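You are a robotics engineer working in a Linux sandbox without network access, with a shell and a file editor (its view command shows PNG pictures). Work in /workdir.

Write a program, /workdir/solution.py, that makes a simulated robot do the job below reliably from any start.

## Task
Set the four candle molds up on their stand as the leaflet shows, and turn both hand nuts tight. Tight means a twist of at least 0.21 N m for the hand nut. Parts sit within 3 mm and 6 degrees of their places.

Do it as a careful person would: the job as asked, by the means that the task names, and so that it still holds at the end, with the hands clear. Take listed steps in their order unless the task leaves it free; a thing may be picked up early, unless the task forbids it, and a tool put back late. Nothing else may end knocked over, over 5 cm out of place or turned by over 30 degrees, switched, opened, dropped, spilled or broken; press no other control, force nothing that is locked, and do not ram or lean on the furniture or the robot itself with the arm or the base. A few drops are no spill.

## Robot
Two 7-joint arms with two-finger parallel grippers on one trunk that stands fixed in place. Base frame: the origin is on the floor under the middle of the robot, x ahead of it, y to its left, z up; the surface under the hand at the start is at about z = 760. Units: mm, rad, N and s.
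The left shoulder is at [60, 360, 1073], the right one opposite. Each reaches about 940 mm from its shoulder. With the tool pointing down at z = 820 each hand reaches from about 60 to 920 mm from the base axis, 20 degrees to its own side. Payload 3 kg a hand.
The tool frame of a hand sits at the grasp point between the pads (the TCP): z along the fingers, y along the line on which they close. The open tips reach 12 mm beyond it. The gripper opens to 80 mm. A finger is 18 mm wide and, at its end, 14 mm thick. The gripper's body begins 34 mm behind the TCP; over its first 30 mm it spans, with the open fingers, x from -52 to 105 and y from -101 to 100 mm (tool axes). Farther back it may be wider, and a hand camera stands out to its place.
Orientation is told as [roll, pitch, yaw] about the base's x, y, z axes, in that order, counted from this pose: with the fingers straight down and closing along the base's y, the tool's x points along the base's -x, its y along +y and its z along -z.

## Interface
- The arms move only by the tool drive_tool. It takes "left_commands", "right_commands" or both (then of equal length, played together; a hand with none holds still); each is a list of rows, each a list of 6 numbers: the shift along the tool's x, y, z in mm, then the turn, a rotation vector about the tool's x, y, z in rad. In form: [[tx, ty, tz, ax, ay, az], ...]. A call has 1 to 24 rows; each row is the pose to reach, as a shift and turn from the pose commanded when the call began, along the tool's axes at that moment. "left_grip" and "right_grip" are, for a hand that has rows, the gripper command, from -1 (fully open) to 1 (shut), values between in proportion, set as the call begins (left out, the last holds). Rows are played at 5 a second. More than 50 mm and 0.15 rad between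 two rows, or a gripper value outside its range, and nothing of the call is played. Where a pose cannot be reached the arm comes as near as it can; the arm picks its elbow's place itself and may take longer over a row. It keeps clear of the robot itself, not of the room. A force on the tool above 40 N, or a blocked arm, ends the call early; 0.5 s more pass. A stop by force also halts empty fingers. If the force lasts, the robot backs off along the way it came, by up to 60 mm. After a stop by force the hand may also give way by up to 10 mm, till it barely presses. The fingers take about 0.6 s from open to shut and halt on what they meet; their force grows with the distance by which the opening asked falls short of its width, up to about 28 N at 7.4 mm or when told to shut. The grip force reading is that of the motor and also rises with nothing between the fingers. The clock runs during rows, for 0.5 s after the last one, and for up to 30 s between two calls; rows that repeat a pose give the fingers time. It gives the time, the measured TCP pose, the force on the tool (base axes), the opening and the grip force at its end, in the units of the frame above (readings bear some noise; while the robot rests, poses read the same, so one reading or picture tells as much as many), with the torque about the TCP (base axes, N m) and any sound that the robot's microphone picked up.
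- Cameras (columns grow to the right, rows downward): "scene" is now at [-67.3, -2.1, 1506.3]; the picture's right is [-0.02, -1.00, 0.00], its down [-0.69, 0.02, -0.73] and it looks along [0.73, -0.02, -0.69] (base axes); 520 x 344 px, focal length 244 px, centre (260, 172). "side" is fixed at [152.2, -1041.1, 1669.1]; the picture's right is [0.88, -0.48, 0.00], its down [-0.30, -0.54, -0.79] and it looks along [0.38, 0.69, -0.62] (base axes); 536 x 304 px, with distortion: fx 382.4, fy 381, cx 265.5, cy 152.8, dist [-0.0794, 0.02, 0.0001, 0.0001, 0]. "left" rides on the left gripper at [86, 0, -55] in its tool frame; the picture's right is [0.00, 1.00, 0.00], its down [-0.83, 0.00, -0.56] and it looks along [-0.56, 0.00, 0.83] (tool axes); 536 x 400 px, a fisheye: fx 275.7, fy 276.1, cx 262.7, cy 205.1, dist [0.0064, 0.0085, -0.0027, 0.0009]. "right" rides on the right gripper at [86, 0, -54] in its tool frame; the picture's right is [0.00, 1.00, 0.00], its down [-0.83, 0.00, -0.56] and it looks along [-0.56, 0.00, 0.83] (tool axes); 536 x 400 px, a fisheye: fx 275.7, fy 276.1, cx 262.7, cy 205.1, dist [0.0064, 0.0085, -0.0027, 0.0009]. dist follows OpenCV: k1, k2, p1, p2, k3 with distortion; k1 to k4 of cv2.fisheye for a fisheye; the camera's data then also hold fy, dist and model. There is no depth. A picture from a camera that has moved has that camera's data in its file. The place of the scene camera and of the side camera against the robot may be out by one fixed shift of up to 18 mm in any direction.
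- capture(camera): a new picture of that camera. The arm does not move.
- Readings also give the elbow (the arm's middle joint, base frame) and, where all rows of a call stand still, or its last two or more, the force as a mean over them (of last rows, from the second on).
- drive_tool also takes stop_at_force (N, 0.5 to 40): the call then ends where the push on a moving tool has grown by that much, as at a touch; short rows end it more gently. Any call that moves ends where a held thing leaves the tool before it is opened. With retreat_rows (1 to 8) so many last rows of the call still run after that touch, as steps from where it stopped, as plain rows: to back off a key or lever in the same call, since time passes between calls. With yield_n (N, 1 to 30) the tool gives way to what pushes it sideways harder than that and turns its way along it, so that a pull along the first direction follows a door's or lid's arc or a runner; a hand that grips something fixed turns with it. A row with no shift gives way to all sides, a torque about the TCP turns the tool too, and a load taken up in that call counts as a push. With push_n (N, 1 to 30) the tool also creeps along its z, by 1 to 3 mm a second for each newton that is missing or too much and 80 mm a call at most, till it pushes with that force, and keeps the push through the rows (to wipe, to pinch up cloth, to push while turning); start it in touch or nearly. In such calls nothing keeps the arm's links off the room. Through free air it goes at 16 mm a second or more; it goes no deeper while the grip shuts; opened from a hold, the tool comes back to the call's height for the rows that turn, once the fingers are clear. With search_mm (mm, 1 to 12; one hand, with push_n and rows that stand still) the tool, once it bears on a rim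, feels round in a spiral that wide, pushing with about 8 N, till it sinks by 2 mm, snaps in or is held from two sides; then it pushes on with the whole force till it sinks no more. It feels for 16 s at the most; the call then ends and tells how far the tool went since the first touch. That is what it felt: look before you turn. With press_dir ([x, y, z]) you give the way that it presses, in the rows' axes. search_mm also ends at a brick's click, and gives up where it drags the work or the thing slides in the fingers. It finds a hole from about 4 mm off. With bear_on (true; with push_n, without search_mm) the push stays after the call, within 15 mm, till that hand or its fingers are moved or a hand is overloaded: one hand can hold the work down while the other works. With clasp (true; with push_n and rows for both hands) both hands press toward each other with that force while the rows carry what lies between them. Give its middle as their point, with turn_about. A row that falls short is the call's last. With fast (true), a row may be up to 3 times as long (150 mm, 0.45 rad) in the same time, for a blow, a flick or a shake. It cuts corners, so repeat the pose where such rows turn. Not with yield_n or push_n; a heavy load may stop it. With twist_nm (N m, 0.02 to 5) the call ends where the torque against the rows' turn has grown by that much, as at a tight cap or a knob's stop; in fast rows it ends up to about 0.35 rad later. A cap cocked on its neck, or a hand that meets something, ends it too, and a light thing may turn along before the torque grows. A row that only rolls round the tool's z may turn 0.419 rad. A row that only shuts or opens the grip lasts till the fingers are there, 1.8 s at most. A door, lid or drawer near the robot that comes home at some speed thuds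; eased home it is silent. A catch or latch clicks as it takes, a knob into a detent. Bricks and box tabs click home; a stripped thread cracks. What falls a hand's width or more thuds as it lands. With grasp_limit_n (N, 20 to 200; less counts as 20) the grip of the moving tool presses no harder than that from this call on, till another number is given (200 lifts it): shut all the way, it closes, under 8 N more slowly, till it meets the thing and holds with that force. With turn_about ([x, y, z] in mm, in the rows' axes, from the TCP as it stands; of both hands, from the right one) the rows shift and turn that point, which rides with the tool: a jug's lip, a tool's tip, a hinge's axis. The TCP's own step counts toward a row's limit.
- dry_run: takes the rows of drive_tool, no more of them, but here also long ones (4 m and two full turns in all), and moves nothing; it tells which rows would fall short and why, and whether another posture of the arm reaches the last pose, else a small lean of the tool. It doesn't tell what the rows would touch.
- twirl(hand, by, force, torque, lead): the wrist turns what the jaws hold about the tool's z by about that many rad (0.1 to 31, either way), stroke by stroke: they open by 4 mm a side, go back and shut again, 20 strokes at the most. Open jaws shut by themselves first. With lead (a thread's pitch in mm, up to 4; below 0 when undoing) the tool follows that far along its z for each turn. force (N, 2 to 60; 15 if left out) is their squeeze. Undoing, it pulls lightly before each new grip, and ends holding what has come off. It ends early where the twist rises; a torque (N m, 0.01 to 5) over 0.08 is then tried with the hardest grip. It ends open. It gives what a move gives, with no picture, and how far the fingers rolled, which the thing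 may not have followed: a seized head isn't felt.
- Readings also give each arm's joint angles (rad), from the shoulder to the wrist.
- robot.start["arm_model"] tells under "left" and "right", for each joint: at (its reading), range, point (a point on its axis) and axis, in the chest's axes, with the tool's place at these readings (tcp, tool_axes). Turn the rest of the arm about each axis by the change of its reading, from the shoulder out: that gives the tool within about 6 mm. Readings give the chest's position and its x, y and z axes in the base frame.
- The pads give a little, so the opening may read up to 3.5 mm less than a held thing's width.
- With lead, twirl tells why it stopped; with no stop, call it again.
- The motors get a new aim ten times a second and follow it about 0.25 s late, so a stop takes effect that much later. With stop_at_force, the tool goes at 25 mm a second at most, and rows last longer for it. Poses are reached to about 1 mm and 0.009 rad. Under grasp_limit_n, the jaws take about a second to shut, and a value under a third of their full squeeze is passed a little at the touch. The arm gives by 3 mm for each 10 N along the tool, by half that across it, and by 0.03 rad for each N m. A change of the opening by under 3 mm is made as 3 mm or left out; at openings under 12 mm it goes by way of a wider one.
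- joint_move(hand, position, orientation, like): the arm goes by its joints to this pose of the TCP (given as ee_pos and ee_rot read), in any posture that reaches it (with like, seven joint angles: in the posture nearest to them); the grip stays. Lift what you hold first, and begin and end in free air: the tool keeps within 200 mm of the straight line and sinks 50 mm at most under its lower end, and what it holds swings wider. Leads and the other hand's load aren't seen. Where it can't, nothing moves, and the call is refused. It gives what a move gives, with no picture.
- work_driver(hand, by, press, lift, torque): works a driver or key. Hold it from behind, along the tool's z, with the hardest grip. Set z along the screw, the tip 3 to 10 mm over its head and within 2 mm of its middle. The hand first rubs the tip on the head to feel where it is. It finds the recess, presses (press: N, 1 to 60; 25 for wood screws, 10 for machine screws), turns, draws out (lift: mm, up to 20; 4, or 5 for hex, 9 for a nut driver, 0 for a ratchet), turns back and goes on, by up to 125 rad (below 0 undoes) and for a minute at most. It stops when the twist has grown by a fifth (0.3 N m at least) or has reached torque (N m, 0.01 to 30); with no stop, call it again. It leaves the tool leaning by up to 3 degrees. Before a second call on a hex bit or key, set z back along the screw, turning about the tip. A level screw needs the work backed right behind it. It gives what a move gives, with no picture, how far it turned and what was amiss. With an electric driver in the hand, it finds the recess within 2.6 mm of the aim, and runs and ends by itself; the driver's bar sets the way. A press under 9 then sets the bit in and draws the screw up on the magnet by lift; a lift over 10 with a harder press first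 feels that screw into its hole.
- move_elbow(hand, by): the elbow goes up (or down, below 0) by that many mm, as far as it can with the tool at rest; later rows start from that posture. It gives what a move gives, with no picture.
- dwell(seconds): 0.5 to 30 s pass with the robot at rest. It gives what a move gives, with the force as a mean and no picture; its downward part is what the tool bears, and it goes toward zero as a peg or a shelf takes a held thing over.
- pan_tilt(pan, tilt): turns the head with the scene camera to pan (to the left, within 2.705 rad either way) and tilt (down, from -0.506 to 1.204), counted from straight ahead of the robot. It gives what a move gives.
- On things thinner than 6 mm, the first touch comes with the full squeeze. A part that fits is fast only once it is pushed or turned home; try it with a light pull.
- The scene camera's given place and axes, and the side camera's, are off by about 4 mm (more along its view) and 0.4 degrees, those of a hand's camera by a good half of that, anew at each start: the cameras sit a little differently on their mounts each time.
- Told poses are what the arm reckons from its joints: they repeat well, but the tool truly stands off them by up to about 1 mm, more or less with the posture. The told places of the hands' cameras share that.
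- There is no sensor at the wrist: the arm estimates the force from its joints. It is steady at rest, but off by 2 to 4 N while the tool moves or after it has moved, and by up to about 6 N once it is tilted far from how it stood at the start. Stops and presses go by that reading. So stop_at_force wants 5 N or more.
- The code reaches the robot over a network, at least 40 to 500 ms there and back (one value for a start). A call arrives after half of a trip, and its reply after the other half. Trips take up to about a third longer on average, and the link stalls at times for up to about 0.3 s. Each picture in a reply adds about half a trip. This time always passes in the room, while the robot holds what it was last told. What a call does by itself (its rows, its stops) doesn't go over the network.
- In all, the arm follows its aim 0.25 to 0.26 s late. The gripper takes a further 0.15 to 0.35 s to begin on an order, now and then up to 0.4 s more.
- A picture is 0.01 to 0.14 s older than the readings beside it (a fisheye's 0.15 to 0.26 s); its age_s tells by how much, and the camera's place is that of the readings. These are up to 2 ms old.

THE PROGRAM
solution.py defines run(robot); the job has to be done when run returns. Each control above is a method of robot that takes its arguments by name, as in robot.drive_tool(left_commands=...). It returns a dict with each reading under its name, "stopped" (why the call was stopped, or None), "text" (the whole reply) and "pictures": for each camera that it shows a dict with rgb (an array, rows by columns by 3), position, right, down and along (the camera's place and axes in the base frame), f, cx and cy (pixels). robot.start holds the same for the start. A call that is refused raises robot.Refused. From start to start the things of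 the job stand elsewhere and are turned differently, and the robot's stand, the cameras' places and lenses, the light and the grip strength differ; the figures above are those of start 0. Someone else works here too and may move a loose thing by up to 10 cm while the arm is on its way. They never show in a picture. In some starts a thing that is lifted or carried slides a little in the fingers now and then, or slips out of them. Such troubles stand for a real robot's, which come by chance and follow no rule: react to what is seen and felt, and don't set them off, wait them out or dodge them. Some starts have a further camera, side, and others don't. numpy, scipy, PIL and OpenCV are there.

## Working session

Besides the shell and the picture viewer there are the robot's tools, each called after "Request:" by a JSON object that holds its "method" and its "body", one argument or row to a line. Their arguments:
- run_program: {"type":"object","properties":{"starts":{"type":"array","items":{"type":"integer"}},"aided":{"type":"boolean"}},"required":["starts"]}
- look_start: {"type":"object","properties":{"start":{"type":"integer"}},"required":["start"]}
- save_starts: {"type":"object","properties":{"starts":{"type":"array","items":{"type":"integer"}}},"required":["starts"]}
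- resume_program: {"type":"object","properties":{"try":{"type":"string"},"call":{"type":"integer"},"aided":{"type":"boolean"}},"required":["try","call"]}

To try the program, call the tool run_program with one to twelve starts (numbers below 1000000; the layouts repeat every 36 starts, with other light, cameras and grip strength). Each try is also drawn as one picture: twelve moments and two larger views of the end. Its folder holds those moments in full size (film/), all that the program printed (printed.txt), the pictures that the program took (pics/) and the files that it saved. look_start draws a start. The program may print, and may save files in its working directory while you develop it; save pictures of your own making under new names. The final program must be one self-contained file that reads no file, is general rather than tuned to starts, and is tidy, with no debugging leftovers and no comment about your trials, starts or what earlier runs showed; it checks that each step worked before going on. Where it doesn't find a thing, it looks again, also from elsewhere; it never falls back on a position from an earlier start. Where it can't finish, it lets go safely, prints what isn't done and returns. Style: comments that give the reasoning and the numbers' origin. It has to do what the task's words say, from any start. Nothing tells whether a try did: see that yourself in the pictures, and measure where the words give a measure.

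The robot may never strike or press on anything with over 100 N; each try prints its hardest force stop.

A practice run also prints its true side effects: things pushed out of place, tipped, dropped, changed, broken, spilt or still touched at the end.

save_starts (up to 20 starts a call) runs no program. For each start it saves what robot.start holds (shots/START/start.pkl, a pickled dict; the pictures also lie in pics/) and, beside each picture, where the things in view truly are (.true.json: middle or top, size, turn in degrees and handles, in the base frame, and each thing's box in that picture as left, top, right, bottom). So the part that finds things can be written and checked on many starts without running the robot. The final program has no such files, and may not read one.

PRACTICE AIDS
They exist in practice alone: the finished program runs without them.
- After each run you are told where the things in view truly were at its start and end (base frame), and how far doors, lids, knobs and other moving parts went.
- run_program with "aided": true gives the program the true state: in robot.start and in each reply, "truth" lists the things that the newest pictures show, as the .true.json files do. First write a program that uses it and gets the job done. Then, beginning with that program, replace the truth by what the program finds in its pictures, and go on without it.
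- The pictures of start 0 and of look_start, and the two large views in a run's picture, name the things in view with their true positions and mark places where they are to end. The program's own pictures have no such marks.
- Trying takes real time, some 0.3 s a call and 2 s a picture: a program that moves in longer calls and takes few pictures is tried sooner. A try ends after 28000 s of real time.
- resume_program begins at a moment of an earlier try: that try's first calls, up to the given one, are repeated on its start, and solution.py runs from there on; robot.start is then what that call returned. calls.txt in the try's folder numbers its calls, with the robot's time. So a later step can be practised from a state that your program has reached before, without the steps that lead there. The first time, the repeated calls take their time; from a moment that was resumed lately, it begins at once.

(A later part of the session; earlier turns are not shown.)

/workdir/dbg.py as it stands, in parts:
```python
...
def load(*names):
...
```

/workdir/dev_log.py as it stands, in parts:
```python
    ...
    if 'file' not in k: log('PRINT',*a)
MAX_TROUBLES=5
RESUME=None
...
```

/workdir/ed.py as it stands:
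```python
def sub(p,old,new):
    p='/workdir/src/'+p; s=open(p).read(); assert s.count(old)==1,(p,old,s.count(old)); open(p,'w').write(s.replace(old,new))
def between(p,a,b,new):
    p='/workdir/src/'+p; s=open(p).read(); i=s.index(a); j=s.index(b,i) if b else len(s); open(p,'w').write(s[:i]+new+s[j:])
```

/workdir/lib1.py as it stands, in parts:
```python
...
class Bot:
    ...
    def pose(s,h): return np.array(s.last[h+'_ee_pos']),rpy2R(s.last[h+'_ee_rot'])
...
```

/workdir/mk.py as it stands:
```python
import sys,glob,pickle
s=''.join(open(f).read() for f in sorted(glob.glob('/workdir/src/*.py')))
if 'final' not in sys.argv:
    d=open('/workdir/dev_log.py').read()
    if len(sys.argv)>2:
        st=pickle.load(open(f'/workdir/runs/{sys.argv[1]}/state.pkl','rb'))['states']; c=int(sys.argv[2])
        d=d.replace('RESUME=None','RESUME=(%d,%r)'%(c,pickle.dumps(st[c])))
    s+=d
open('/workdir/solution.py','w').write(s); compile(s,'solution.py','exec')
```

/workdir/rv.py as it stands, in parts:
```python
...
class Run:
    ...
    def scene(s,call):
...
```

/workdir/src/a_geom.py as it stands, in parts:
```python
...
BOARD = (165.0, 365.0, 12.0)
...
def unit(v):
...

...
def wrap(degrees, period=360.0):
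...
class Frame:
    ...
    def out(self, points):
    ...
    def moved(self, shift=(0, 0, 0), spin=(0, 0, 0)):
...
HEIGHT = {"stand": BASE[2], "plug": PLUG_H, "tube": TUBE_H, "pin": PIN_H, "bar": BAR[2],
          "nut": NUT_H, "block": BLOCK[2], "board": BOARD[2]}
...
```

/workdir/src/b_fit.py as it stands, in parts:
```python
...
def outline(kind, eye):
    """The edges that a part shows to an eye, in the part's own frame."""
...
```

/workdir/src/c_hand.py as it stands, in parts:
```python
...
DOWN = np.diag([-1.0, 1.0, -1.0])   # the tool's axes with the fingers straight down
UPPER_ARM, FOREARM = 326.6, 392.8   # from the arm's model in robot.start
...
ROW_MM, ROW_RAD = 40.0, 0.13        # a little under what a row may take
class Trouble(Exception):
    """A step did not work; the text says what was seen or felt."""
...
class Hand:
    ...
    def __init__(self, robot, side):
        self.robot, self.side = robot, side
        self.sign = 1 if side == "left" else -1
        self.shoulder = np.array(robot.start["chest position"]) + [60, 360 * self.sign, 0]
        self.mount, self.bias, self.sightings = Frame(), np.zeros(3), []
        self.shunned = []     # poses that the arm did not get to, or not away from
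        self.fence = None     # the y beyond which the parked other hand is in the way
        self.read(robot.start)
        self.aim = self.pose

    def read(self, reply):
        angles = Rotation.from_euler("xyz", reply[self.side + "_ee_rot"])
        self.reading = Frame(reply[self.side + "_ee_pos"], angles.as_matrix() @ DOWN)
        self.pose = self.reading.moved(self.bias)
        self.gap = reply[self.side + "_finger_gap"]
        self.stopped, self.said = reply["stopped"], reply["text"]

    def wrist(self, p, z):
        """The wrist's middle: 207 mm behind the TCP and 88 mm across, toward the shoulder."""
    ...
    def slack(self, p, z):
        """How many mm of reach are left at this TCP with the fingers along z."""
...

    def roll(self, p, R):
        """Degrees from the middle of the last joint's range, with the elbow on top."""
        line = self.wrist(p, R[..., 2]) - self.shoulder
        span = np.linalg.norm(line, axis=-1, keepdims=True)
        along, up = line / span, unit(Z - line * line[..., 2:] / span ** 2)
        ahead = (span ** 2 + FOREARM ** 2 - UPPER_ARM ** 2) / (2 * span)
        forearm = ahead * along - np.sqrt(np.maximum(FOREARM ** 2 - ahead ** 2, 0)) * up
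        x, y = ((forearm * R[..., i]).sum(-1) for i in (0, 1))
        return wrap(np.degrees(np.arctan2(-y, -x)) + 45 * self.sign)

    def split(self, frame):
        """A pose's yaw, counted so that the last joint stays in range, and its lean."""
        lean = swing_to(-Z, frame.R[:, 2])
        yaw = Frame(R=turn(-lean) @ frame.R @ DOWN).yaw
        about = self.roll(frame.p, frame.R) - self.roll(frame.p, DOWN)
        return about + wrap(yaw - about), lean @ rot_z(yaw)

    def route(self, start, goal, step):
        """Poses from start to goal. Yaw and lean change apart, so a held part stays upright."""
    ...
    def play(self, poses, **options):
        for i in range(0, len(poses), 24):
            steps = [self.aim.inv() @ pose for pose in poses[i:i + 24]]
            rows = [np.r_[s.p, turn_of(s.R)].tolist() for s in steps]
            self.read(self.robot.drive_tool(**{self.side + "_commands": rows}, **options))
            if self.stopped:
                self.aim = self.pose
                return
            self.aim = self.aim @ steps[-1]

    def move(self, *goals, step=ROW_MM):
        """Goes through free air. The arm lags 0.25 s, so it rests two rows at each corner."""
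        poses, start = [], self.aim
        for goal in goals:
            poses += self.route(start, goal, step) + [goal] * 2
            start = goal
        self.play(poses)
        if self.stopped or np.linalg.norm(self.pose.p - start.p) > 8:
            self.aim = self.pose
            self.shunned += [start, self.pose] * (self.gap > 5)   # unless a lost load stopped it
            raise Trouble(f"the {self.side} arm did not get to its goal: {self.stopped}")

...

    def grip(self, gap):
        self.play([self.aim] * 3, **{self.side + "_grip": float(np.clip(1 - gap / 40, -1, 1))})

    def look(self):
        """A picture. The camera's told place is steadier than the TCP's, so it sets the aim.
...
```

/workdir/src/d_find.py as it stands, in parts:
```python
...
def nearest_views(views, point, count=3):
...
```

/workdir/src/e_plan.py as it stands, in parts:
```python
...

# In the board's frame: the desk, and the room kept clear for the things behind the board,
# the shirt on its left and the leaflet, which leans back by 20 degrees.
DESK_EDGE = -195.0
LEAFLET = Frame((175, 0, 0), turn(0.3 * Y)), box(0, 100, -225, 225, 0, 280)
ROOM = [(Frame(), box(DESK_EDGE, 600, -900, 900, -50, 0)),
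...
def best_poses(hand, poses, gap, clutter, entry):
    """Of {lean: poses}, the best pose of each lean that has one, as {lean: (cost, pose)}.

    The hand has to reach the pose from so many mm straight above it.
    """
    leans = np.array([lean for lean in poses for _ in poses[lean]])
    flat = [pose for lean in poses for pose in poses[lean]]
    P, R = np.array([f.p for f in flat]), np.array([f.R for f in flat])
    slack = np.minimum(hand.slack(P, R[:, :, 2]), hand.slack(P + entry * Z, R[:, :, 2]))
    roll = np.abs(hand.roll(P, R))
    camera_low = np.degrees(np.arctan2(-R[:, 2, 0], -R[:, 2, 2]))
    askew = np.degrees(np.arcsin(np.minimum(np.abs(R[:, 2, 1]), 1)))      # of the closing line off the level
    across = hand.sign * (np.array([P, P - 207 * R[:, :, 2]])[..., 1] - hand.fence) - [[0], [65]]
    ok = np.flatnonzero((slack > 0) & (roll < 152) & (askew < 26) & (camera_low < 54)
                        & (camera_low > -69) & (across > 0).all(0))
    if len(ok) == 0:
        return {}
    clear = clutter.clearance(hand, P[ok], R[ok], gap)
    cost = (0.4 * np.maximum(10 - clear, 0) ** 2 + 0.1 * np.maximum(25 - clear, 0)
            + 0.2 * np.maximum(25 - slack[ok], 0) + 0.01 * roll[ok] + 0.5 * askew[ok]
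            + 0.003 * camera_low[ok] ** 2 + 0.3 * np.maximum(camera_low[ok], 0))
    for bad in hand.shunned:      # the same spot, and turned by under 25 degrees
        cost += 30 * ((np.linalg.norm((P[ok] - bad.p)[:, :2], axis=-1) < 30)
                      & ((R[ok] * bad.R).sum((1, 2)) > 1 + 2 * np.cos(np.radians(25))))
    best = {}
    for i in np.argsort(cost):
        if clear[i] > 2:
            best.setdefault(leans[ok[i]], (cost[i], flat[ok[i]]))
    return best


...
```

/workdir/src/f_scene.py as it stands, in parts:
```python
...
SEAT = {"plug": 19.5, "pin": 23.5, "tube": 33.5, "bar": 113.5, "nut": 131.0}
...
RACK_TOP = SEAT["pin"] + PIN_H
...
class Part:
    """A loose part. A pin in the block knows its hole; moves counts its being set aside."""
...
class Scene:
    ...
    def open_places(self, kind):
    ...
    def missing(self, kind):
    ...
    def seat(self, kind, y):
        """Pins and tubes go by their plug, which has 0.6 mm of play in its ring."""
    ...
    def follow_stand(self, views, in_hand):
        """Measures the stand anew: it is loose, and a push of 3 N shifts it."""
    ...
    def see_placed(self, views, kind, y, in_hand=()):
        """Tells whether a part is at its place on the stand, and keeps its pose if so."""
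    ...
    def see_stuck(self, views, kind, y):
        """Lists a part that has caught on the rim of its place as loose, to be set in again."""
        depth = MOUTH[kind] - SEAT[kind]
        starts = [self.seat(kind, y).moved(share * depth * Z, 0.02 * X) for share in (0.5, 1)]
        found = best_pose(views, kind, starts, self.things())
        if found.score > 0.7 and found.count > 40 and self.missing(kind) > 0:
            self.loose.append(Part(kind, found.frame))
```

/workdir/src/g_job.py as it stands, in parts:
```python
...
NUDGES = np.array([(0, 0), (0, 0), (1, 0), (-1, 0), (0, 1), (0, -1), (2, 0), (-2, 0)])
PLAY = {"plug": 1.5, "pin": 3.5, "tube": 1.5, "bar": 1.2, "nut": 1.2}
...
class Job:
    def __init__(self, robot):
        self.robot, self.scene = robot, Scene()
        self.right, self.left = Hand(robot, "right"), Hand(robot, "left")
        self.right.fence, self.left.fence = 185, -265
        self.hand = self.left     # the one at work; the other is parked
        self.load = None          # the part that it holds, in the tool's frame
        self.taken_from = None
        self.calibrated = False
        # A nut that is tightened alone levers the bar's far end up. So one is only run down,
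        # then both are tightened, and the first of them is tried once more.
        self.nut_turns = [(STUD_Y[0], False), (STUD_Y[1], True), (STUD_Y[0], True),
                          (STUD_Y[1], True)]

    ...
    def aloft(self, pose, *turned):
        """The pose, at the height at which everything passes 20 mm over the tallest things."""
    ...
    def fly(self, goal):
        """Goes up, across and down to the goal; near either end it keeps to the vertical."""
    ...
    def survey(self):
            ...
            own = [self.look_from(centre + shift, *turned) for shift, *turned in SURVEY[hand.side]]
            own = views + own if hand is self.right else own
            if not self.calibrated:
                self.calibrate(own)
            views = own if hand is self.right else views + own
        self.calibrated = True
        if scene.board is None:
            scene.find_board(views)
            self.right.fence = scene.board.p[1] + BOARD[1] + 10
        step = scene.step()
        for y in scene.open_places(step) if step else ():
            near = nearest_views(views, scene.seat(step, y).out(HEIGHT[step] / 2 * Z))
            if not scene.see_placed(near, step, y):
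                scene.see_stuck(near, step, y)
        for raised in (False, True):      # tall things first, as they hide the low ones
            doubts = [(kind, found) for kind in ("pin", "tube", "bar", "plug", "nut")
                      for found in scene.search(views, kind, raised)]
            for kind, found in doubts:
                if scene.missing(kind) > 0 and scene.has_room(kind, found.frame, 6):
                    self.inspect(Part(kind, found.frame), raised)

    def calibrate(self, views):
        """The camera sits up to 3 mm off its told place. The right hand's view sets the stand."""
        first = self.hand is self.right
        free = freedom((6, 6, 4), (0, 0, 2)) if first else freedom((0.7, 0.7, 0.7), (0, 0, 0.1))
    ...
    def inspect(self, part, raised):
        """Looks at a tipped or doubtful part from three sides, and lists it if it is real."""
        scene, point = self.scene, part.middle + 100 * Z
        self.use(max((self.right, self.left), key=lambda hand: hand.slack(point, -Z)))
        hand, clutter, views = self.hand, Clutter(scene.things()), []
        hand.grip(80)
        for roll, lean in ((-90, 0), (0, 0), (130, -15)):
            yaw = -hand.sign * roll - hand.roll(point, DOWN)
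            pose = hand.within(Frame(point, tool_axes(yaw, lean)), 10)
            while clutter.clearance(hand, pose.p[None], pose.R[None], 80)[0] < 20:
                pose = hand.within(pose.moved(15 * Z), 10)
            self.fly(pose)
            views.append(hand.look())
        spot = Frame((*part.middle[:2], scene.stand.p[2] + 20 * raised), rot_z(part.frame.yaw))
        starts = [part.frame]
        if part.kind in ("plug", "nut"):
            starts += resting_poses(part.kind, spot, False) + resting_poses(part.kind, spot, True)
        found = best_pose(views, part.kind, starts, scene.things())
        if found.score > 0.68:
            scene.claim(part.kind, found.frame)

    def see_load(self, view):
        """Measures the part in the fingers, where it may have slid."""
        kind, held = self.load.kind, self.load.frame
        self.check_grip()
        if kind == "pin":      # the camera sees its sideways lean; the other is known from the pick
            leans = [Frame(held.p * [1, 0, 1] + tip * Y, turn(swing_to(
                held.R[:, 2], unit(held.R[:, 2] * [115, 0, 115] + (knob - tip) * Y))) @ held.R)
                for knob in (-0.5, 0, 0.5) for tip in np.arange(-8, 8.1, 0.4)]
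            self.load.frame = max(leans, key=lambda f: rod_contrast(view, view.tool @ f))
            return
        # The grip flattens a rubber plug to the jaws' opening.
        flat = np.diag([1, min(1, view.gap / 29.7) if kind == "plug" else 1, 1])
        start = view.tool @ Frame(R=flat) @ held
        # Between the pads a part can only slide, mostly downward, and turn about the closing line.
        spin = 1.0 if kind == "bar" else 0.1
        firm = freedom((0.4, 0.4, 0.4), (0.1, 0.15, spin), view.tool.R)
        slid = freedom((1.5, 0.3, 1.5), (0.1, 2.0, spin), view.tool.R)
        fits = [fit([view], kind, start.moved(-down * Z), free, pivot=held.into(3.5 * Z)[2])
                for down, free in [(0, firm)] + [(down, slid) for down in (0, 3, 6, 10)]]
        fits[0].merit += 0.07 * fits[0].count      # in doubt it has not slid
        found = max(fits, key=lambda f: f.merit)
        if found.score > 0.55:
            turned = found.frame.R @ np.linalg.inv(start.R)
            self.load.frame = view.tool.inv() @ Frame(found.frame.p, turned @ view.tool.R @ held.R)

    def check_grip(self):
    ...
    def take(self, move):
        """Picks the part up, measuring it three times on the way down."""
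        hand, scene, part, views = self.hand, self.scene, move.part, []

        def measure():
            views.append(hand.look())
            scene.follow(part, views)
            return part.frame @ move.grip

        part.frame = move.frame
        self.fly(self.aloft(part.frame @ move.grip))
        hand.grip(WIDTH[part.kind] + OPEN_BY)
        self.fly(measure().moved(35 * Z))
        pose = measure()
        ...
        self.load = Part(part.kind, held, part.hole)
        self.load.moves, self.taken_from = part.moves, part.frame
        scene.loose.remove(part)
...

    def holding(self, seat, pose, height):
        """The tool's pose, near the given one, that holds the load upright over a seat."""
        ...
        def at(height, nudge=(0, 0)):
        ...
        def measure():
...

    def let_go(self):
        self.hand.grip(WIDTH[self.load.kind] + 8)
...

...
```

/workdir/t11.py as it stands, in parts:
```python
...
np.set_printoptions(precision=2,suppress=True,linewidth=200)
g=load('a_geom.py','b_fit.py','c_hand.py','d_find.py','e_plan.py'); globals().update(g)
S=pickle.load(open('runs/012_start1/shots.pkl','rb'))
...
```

View /workdir/v/a.png

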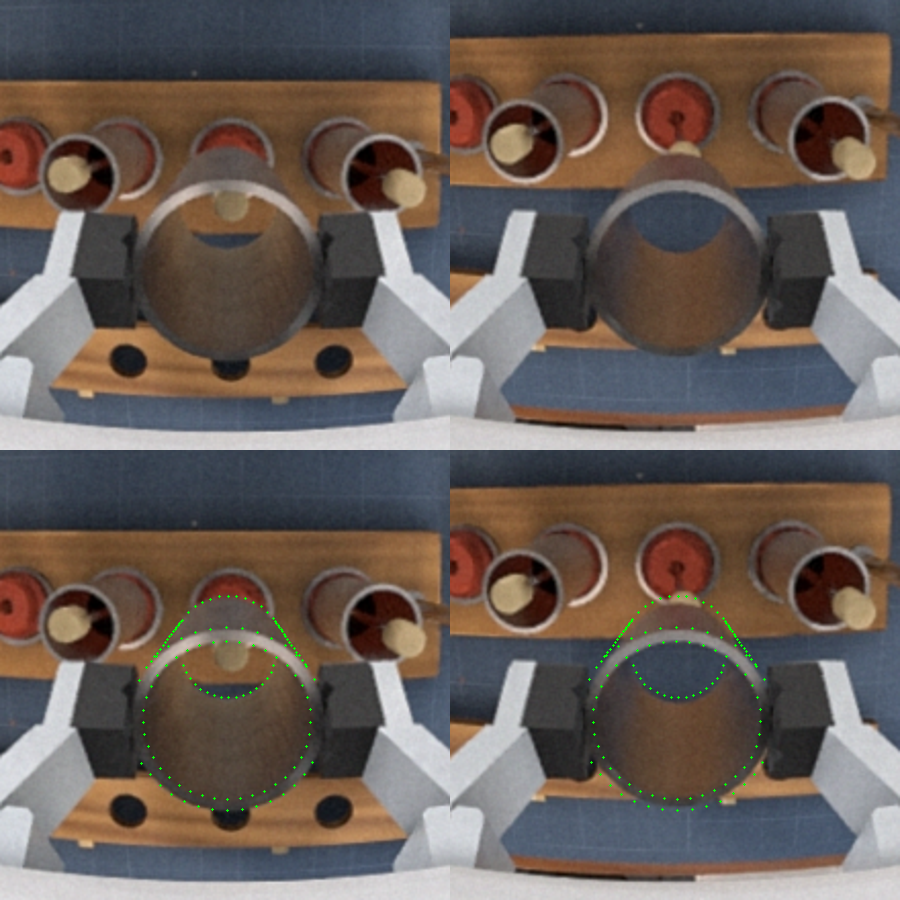

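```bash
cd /workdir && cp -r src src_019 && python3 - <<'E'
from ed import *
# --- hand
between('c_hand.py','    def roll(self, p, R):','    def split(self','''    def forearm(self, p, z):
        """The direction from the elbow to the wrist, with the elbow on top."""
        line = self.wrist(p, z) - self.shoulder
        span = np.linalg.norm(line, axis=-1, keepdims=True)
        along, up = line / span, unit(Z - line * line[..., 2:] / span ** 2)
        ahead = (span ** 2 + FOREARM ** 2 - UPPER_ARM ** 2) / (2 * span)
        return unit(ahead * along - np.sqrt(np.maximum(FOREARM ** 2 - ahead ** 2, 0)) * up)

    def roll(self, p, R):
        """Degrees from the middle of the last joint's range."""
        x, y = ((self.forearm(p, R[..., 2]) * R[..., i]).sum(-1) for i in (0, 1))
        return wrap(np.degrees(np.arctan2(-y, -x)) + 45 * self.sign)

    def overbent(self, p, z):
        """The wrist bends back by 33 degrees at most, and the forearm's crank takes 12 of them."""
        forearm = self.forearm(p, z)
        return (z * unit(Z - forearm * forearm[..., 2:])).sum(-1) > np.sin(np.radians(18))

''')
sub('c_hand.py','''        self.fence = None     # the y beyond which the parked other hand is in the way
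''','''        self.fence = None     # the y beyond which the parked other hand is in the way
        self.wall = np.inf    # the y of a wall on the left
''')
sub('c_hand.py','''        self.stopped, self.said = reply["stopped"], reply["text"]
''','''        self.stopped, self.said = reply["stopped"], reply["text"]
        self.fell_short = "out of reach" in self.said
''')
sub('c_hand.py','''            if self.stopped:
                self.aim = self.pose
                return
''','''            if self.stopped or self.fell_short:      # either makes the pose reached the aim
                self.aim = self.pose
                return
''')
between('c_hand.py','    def move(self, *goals','    def grip(self','''    def check_arrival(self, goal):
        if self.stopped or np.linalg.norm(self.pose.p - goal.p) > 8:
            self.aim = self.pose
            self.shunned += [goal, self.pose] * (self.gap > 5)    # unless a lost load stopped it
            raise Trouble(f"the {self.side} arm did not get to its goal: "
                          f"{self.stopped or 'it is out of reach'}")

    def move(self, *goals, step=ROW_MM):
        """Goes through free air. The arm lags 0.25 s, so it rests two rows at each corner."""
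        legs = zip((self.aim,) + goals, goals)
        self.play([pose for a, b in legs for pose in self.route(a, b, step) + [b] * 2])
        self.check_arrival(goals[-1])

    def feel(self, *goals, force):
        """Goes slowly through the goals; tells whether a touch of that force ended it."""
        legs = zip((self.aim,) + goals, goals)
        poses = [pose for a, b in legs for pose in self.route(a, b, 4.5)]
        self.play(poses + poses[-1:] * 2, stop_at_force=force)
        if self.fell_short:
            self.check_arrival(goals[-1])
        if not self.stopped and np.linalg.norm(self.pose.p - self.aim.p) > 3:
            self.play([self.pose] * 2)      # held up with no stop: do not stay pressing
            return True
        return bool(self.stopped)

''')
# --- planner
between('e_plan.py','    roll = np.abs(hand.roll(P, R))','    if len(ok) == 0','''    roll = hand.roll(P, R)
    camera_low = np.degrees(np.arctan2(-R[:, 2, 0], -R[:, 2, 2]))
    askew = np.degrees(np.arcsin(np.minimum(np.abs(R[:, 2, 1]), 1)))     # the closing line's slope
    wrist = hand.wrist(P, R[:, :, 2])
    across = hand.sign * (np.array([P, P - 207 * R[:, :, 2]])[..., 1] - hand.fence) - [[0], [65]]
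    # Rolled clockwise, the left arm swings its elbow out, as if the wrist went 0.9 mm a degree.
    off_wall = hand.wall - wrist[:, 1] - 0.9 * np.maximum(-roll, 0)
    ok = np.flatnonzero((slack > 0) & (np.abs(roll) < 152) & (askew < 26) & (camera_low < 54)
                        & (camera_low > -69) & (across > 0).all(0) & (off_wall > 200))
''')
between('e_plan.py','    cost = (0.4 * np.maximum','    for bad in hand.shunned','''    cost = (0.4 * np.maximum(10 - clear, 0) ** 2 + 0.1 * np.maximum(25 - clear, 0)
            + 0.2 * np.maximum(25 - slack[ok], 0) + 0.01 * np.abs(roll[ok]) + 0.5 * askew[ok]
            + 0.003 * camera_low[ok] ** 2 + 0.3 * np.maximum(camera_low[ok], 0)
            + 20 * hand.overbent(P[ok], R[ok, :, 2]))
''')
sub('e_plan.py','DESK_EDGE = -195.0\n','DESK_EDGE, WALL = -195.0, 700.0\n')
sub('e_plan.py',"# In the board's frame: the desk, and the room kept clear for the things behind the board,\n# the shirt on its left and the leaflet, which leans back by 20 degrees.","# In the board's frame: the desk, the wall on the left, and the room kept clear for the things\n# behind the board, the shirt beside it and the leaflet, which leans back by 20 degrees.")
# --- scene
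sub('f_scene.py','''        if found.score > 0.7 and found.count > 40 and self.missing(kind) > 0:
''','''        if found.score > 0.7 and found.count > 40 and found.frame.tilt < 15:
''')
# --- job
sub('g_job.py','''            self.right.fence = scene.board.p[1] + BOARD[1] + 10
        step = scene.step()
        for y in scene.open_places(step) if step else ():
            near = nearest_views(views, scene.seat(step, y).out(HEIGHT[step] / 2 * Z))
            if not scene.see_placed(near, step, y):
                scene.see_stuck(near, step, y)
''','''            self.right.fence = scene.board.p[1] + BOARD[1] + 10
            self.left.wall = scene.board.p[1] + WALL
        step = scene.step()
        near = {y: nearest_views(views, scene.seat(step, y).out(HEIGHT[step] / 2 * Z))
                for y in (scene.open_places(step) if step else ())}
        near = {y: near[y] for y in near if not scene.see_placed(near[y], step, y)}
''')
sub('g_job.py','''                    self.inspect(Part(kind, found.frame), raised)
''','''                    self.inspect(Part(kind, found.frame), raised)
        for y in near:
            if scene.missing(step) > 0:
                scene.see_stuck(near[y], step, y)
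''')
sub('g_job.py','yaw = -hand.sign * roll - hand.roll(point, DOWN)','yaw = hand.sign * roll - hand.roll(point, DOWN)')
sub('g_job.py','''        self.taken_from = None
''','''        self.taken_from = self.taken_as = None     # its pose at the pick: on the desk, and held
''')
sub('g_job.py','self.load.moves, self.taken_from = part.moves, part.frame','self.load.moves, self.taken_from, self.taken_as = part.moves, part.frame, held')
sub('g_job.py','''        """Measures the part in the fingers, where it may have slid."""
        kind, held = self.load.kind, self.load.frame
''','''        """Measures the part in the fingers, where it may have slid since the pick."""
        kind, held = self.load.kind, self.taken_as
''')
between('g_job.py','        def measure():\n            view = hand.look()\n            self.see_load(view)','    def let_go(self)','''        def measure(view):
            in_hand = [(kind, view.tool @ self.load.frame)]
            scene.follow_stand([view], in_hand)
            if kind in ("pin", "tube"):
                scene.see_placed([view], "plug", y, in_hand)

        def height():
            self.check_grip()
            return (hand.pose @ self.load.frame).p[2] - scene.seat(kind, y).p[2]

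        # The load is measured high up: near its place, shadows and mirrorings bend its outline.
        # The bar would hide the stand, so it waits beside it.
        over = self.aloft(self.holding(self.taken_from, pose, 0) if kind == "bar" else at(0))
        for nudge in NUDGES * PLAY[kind]:
            self.fly(over)
            view = hand.look()
            self.see_load(view)
            measure(view)
            self.fly(at(RACK_TOP + 8 - SEAT[kind] if kind in ("tube", "bar") else depth + 8))
            if kind == "tube" and hand.feel(at(depth + 8), force=8):
                raise Trouble("the tube met something on its way over the pin")
            if kind != "bar":
                measure(hand.look())
            start = height()
            hand.feel(at(start - 3, nudge), at(-4, nudge), force=6)
            for force in (12, 18):      # past the rim, but wedged
                if 0.8 < height() < depth - 0.5:
                    hand.feel(hand.aim.moved(-12 * Z), force=force)
            if height() < 0.4 * depth:
                return
            hand.move(hand.aim.moved((start - height()) * Z), step=15)
        raise Trouble(f"the {kind} does not go into its place")

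''')
E
grep -n "def holding" -A9 src/g_job.py; cat t20.py
```

```text
333:    def holding(self, seat, pose, height):
334-        """The tool's pose, near the given one, that holds the load upright over a seat."""
335-        R = pose.R @ self.load.frame.R
336-        R = turn(swing_to(R[:, 2], Z)) @ R
337-        if self.load.kind == "bar":
338-            R = rot_z(wrap(seat.yaw - Frame(R=R).yaw, 180)) @ R
339-        return Frame(seat.p + height * Z, R) @ self.load.frame.inv()
340-
341-    def insert(self, y, pose):
342-        """Sets the load into its place. Where it meets a rim, it looks again and tries beside."""
from rv import *
import t8
def sim(j):
    sc=j.scene; out=''; j.right.fence=sc.board.p[1]+375
    for n in range(30):
        kind=sc.step()
        if not kind: break
        try: m=j.next_move(kind)
        except Trouble as e: out+=' FAIL '+str(e); break
        j.hand=m.hand; lean=np.degrees(np.arctan2(-m.grip.R[2,0],-m.grip.R[2,2]))
        if m.place is None:
            m.part.frame=Frame((*(m.put@m.grip.inv()).out(Z*HEIGHT[m.part.kind]/2)[:2],sc.stand.p[2])); m.part.moves+=1; out+=' [%s %s%.0f/%.0f>%d,%d]'%(m.part.kind,m.hand.side[0],m.cost,lean,*m.part.frame.p[:2])
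        else:
            sc.loose.remove(m.part); sc.placed[kind,m.place]=Frame((0,m.place,SEAT[kind]))
            if m.cost>15 or lean<-40 or lean>10 or kind=='nut' and abs(lean)>1: out+=' %s:%s%.0f/%.0f'%(kind[:2],m.hand.side[0],m.cost,lean)
    return out
for a in sys.argv[1:]:
    j=Job(t8.Rob); t0=time.time()
    if '_' in a: j.scene=Run(a.split(':')[0]).scene(int(a.split(':')[1]))
    else:
        th,off=t8.layout(int(a)); sc=j.scene
        for k,f in th:
            f=Frame(f.p,f.R)
            if k in('board','stand'): setattr(sc,k,f)
            else: sc.loose.append(Part(k,f))
        sc.block=sc.board@Frame(BLOCK_AT)
    print(a,sim(j),'%.0fs'%(time.time()-t0),flush=True)
```

```bash
cd /workdir && nproc && sed -i 's/j.right.fence=sc.board.p\[1\]+375/j.right.fence=sc.board.p[1]+375; j.left.wall=sc.board.p[1]+700/' t20.py && (echo 019_start107:286; echo 019_start98:362; echo 019_start107:54; seq 0 35) | OMP_NUM_THREADS=1 OPENBLAS_NUM_THREADS=1 xargs -P $(nproc) -n1 python3 t20.py 2>&1 | cut -c1-260
```

```text
2
Still running in the background as job /tmp/bash_jobs.1000/1a408fbe0c9a (pid 6465).
```

```bash
cd /workdir && for f in $(grep -l "left the tool" runs/*/log.txt); do echo $f $(grep "MOVE\|SOUND stopped" $f | grep -B1 "SOUND" | grep MOVE | cut -c1-34); done; for f in runs/01[5-9]*/log.txt; do echo -n "${f:5:13}:$(grep -c 'MOVE' $f) "; done
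```

```text
runs/019_start80/log.txt [117 247s] MOVE tube left [793.2 1
runs/019_start92/log.txt [377 880s] MOVE tube right [694.
runs/019_start98/log.txt [64 133s] MOVE tube left [714.2 18 [316 644s] MOVE tube right [714.9
015_start0/lo:0 016_start38/l:21 016_start39/l:21 016_start46/l:20 016_start48/l:22 016_start69/l:23 016_start71/l:13 017_start71/l:1 018_start71/l:0 019_start100/:5 019_start107/:13 019_start76/l:23 019_start77/l:23 019_start78/l:8 019_start80/l:24 019_start90/l:23 019_start91/l:23 019_start92/l:27 019_start93/l:5 019_start97/l:4 019_start98/l:17 
```

```bash
cat /tmp/bash_jobs.1000/1a408fbe0c9a/stdout | cut -c1-230
```

```text
2
019_start107:286  [tube l45/45>726,38] 7s
019_start98:362  tu:r25/-53 [tube l22/-53>665,105] nu:r1/-6 8s
0  pl:r25/-45 pl:l28/-38 tu:r7/-45 [tube l9/-22>665,104] nu:r1/-6 49s
019_start107:54  tu:r11/-45 tu:l23/-60 [tube l11/-30>694,84] [tube l47/45>726,38] 56s
1  tu:r7/-45 [tube l2/-0>695,75] [tube l6/-22>650,134] nu:r1/-6 57s
2  pl:r13/-45 [tube l2/-0>695,45] pl:l26/-38 tu:r6/-45 tu:r21/22 [tube l6/-22>665,120] nu:r1/-6 53s
3  pl:l23/-38 tu:r7/-45 [tube l4/-15>635,74] [tube l20/-53>665,105] nu:r1/-6 56s
4  [plug l4/-0>620,90] tu:r7/-45 [tube l4/-15>635,74] [tube l15/-30>620,44] nu:r1/-6 57s
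6  pl:r9/-45 tu:r8/-45 tu:r27/30 [tube l5/-15>650,60] [nut r81/38>649,-30] nu:r1/-6 52s
5  [plug l16/-22>620,44] tu:r7/-45 [tube l2/-15>635,74] [tube l12/-22>665,105] nu:r1/-6 57s
7  tu:r7/-45 tu:r16/-30 [tube l4/-7>650,135] nu:r1/-6 50s
8  pl:r25/-53 [tube l3/-0>620,105] [tube l1/-7>710,105] pl:l25/-38 tu:r6/-45 tu:r15/30 nu:r1/-6 59s
9  tu:l9/-45 [tube l8/-22>635,155] [nut r2/-0>620,65] nu:l3/-4 56s
10  pl:r18/-7 tu:r7/-45 [tube l4/-7>695,85] 54s
11  tu:r8/-45 [tube l2/-15>620,94] [nut r2/-0>620,65] nu:l3/-4 52s
12  pl:r22/-53 tu:r9/-45 [tube l8/-30>665,120] [tube l10/-22>665,105] [nut l29/22>619,-26] nu:r3/-6 52s
13  pl:l27/-38 tu:r7/-45 [tube l3/-7>665,120] [tube l12/-22>665,105] nu:r1/-6 53s
14  tu:l10/-45 [tube l6/-22>650,135] tu:r27/30 [tube l7/-22>665,120] nu:r1/-6 48s
15  pl:l27/-38 tu:r7/-45 [tube l6/-22>665,119] [tube l16/-45>620,44] nu:r1/-6 45s
16  pl:r19/-53 pl:l27/-38 tu:r6/-45 [tube l12/-38>620,150] [tube l12/-22>665,105] nu:r1/-6 45s
17  pl:l18/-22 tu:l8/-45 [tube l4/-22>635,159] [nut r11/-0>620,-184] 45s
18  [tube l3/-0>665,90] [tube l1/-7>620,150] pl:l27/-38 tu:r7/-45 [tube l9/-30>695,75] nu:r1/-6 56s
19  pl:r20/-53 pl:l21/-53 tu:r8/-45 [tube l4/-15>635,75] [tube l12/-22>665,105] [nut r81/38>649,-30] nu:r1/-6 49s
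20  [plug l6/-15>635,149] [tube l2/-0>620,90] [tube l1/-0>695,150] pl:l26/-38 tu:r6/-45 [tube l12/-22>665,105] nu:r1/-6 68s
21  pl:l31/-38 tu:r7/-45 [tube l4/-22>650,134] [tube l12/-22>665,105] nu:r1/-6 57s
22  pl:r10/-45 tu:r7/-45 [tube l2/-15>635,75] [tube l10/-22>665,105] nu:r1/-6 55s
23  pl:l28/-38 tu:r7/-45 [tube l7/-22>665,120] [tube l12/-22>665,105] nu:r1/-6 52s
24  pl:r9/-45 tu:r7/-45 [tube l5/-22>665,119] [tube l14/-30>620,44] nu:r1/-6 56s
25  tu:l8/-45 [tube l4/-15>620,220] [nut r2/-0>620,-185] 58s
26  [tube l2/-0>620,90] [tube l4/-15>710,44] pl:l30/-38 tu:r6/-45 [tube l22/-53>665,105] nu:r1/-6 60s
27  [plug l8/-15>620,149] tu:l10/-45 tu:r21/-30 [tube l12/-22>665,104] nu:r1/-6 52s
28  pl:r20/-53 tu:r6/-45 [tube l5/-22>650,134] tu:r23/30 nu:r10/6 52s
29  pl:l32/-53 tu:r7/-45 [tube l4/-7>650,135] [tube l12/-22>665,105] nu:r1/-6 55s
30  tu:r11/-45 [tube l8/-30>665,120] [tube l9/-22>665,104] nu:r1/-6 55s
31  pl:r2/15 tu:r8/-45 [tube l4/-7>650,135] [tube l6/-22>665,105] nu:r1/-6 57s
32  tu:l8/-45 tu:l16/-45 [tube l5/-22>635,155] [nut r8/0>620,65] nu:l3/-4 54s
33  [tube l3/-7>620,45] [tube l2/-7>620,120] [tube l5/-22>725,-59] [plug l24/-45>755,135] tu:r6/-45 [tube l6/-22>650,134] nu:r1/-6 74s
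34  [tube l2/-0>620,200] [tube l0/-0>665,95] tu:r6/-45 [tube l1/-7>635,155] [nut r21/-22>620,68] nu:l3/-4 65s
35  tu:r11/-45 tu:l23/-60 [tube l11/-30>695,85] [tube l51/45>727,38] 53s
```

```bash
cd /workdir && sed -i 's/^MAX_TROUBLES=5/MAX_TROUBLES=7/' dev_log.py && python3 mk.py
```

```text
(no output)
```

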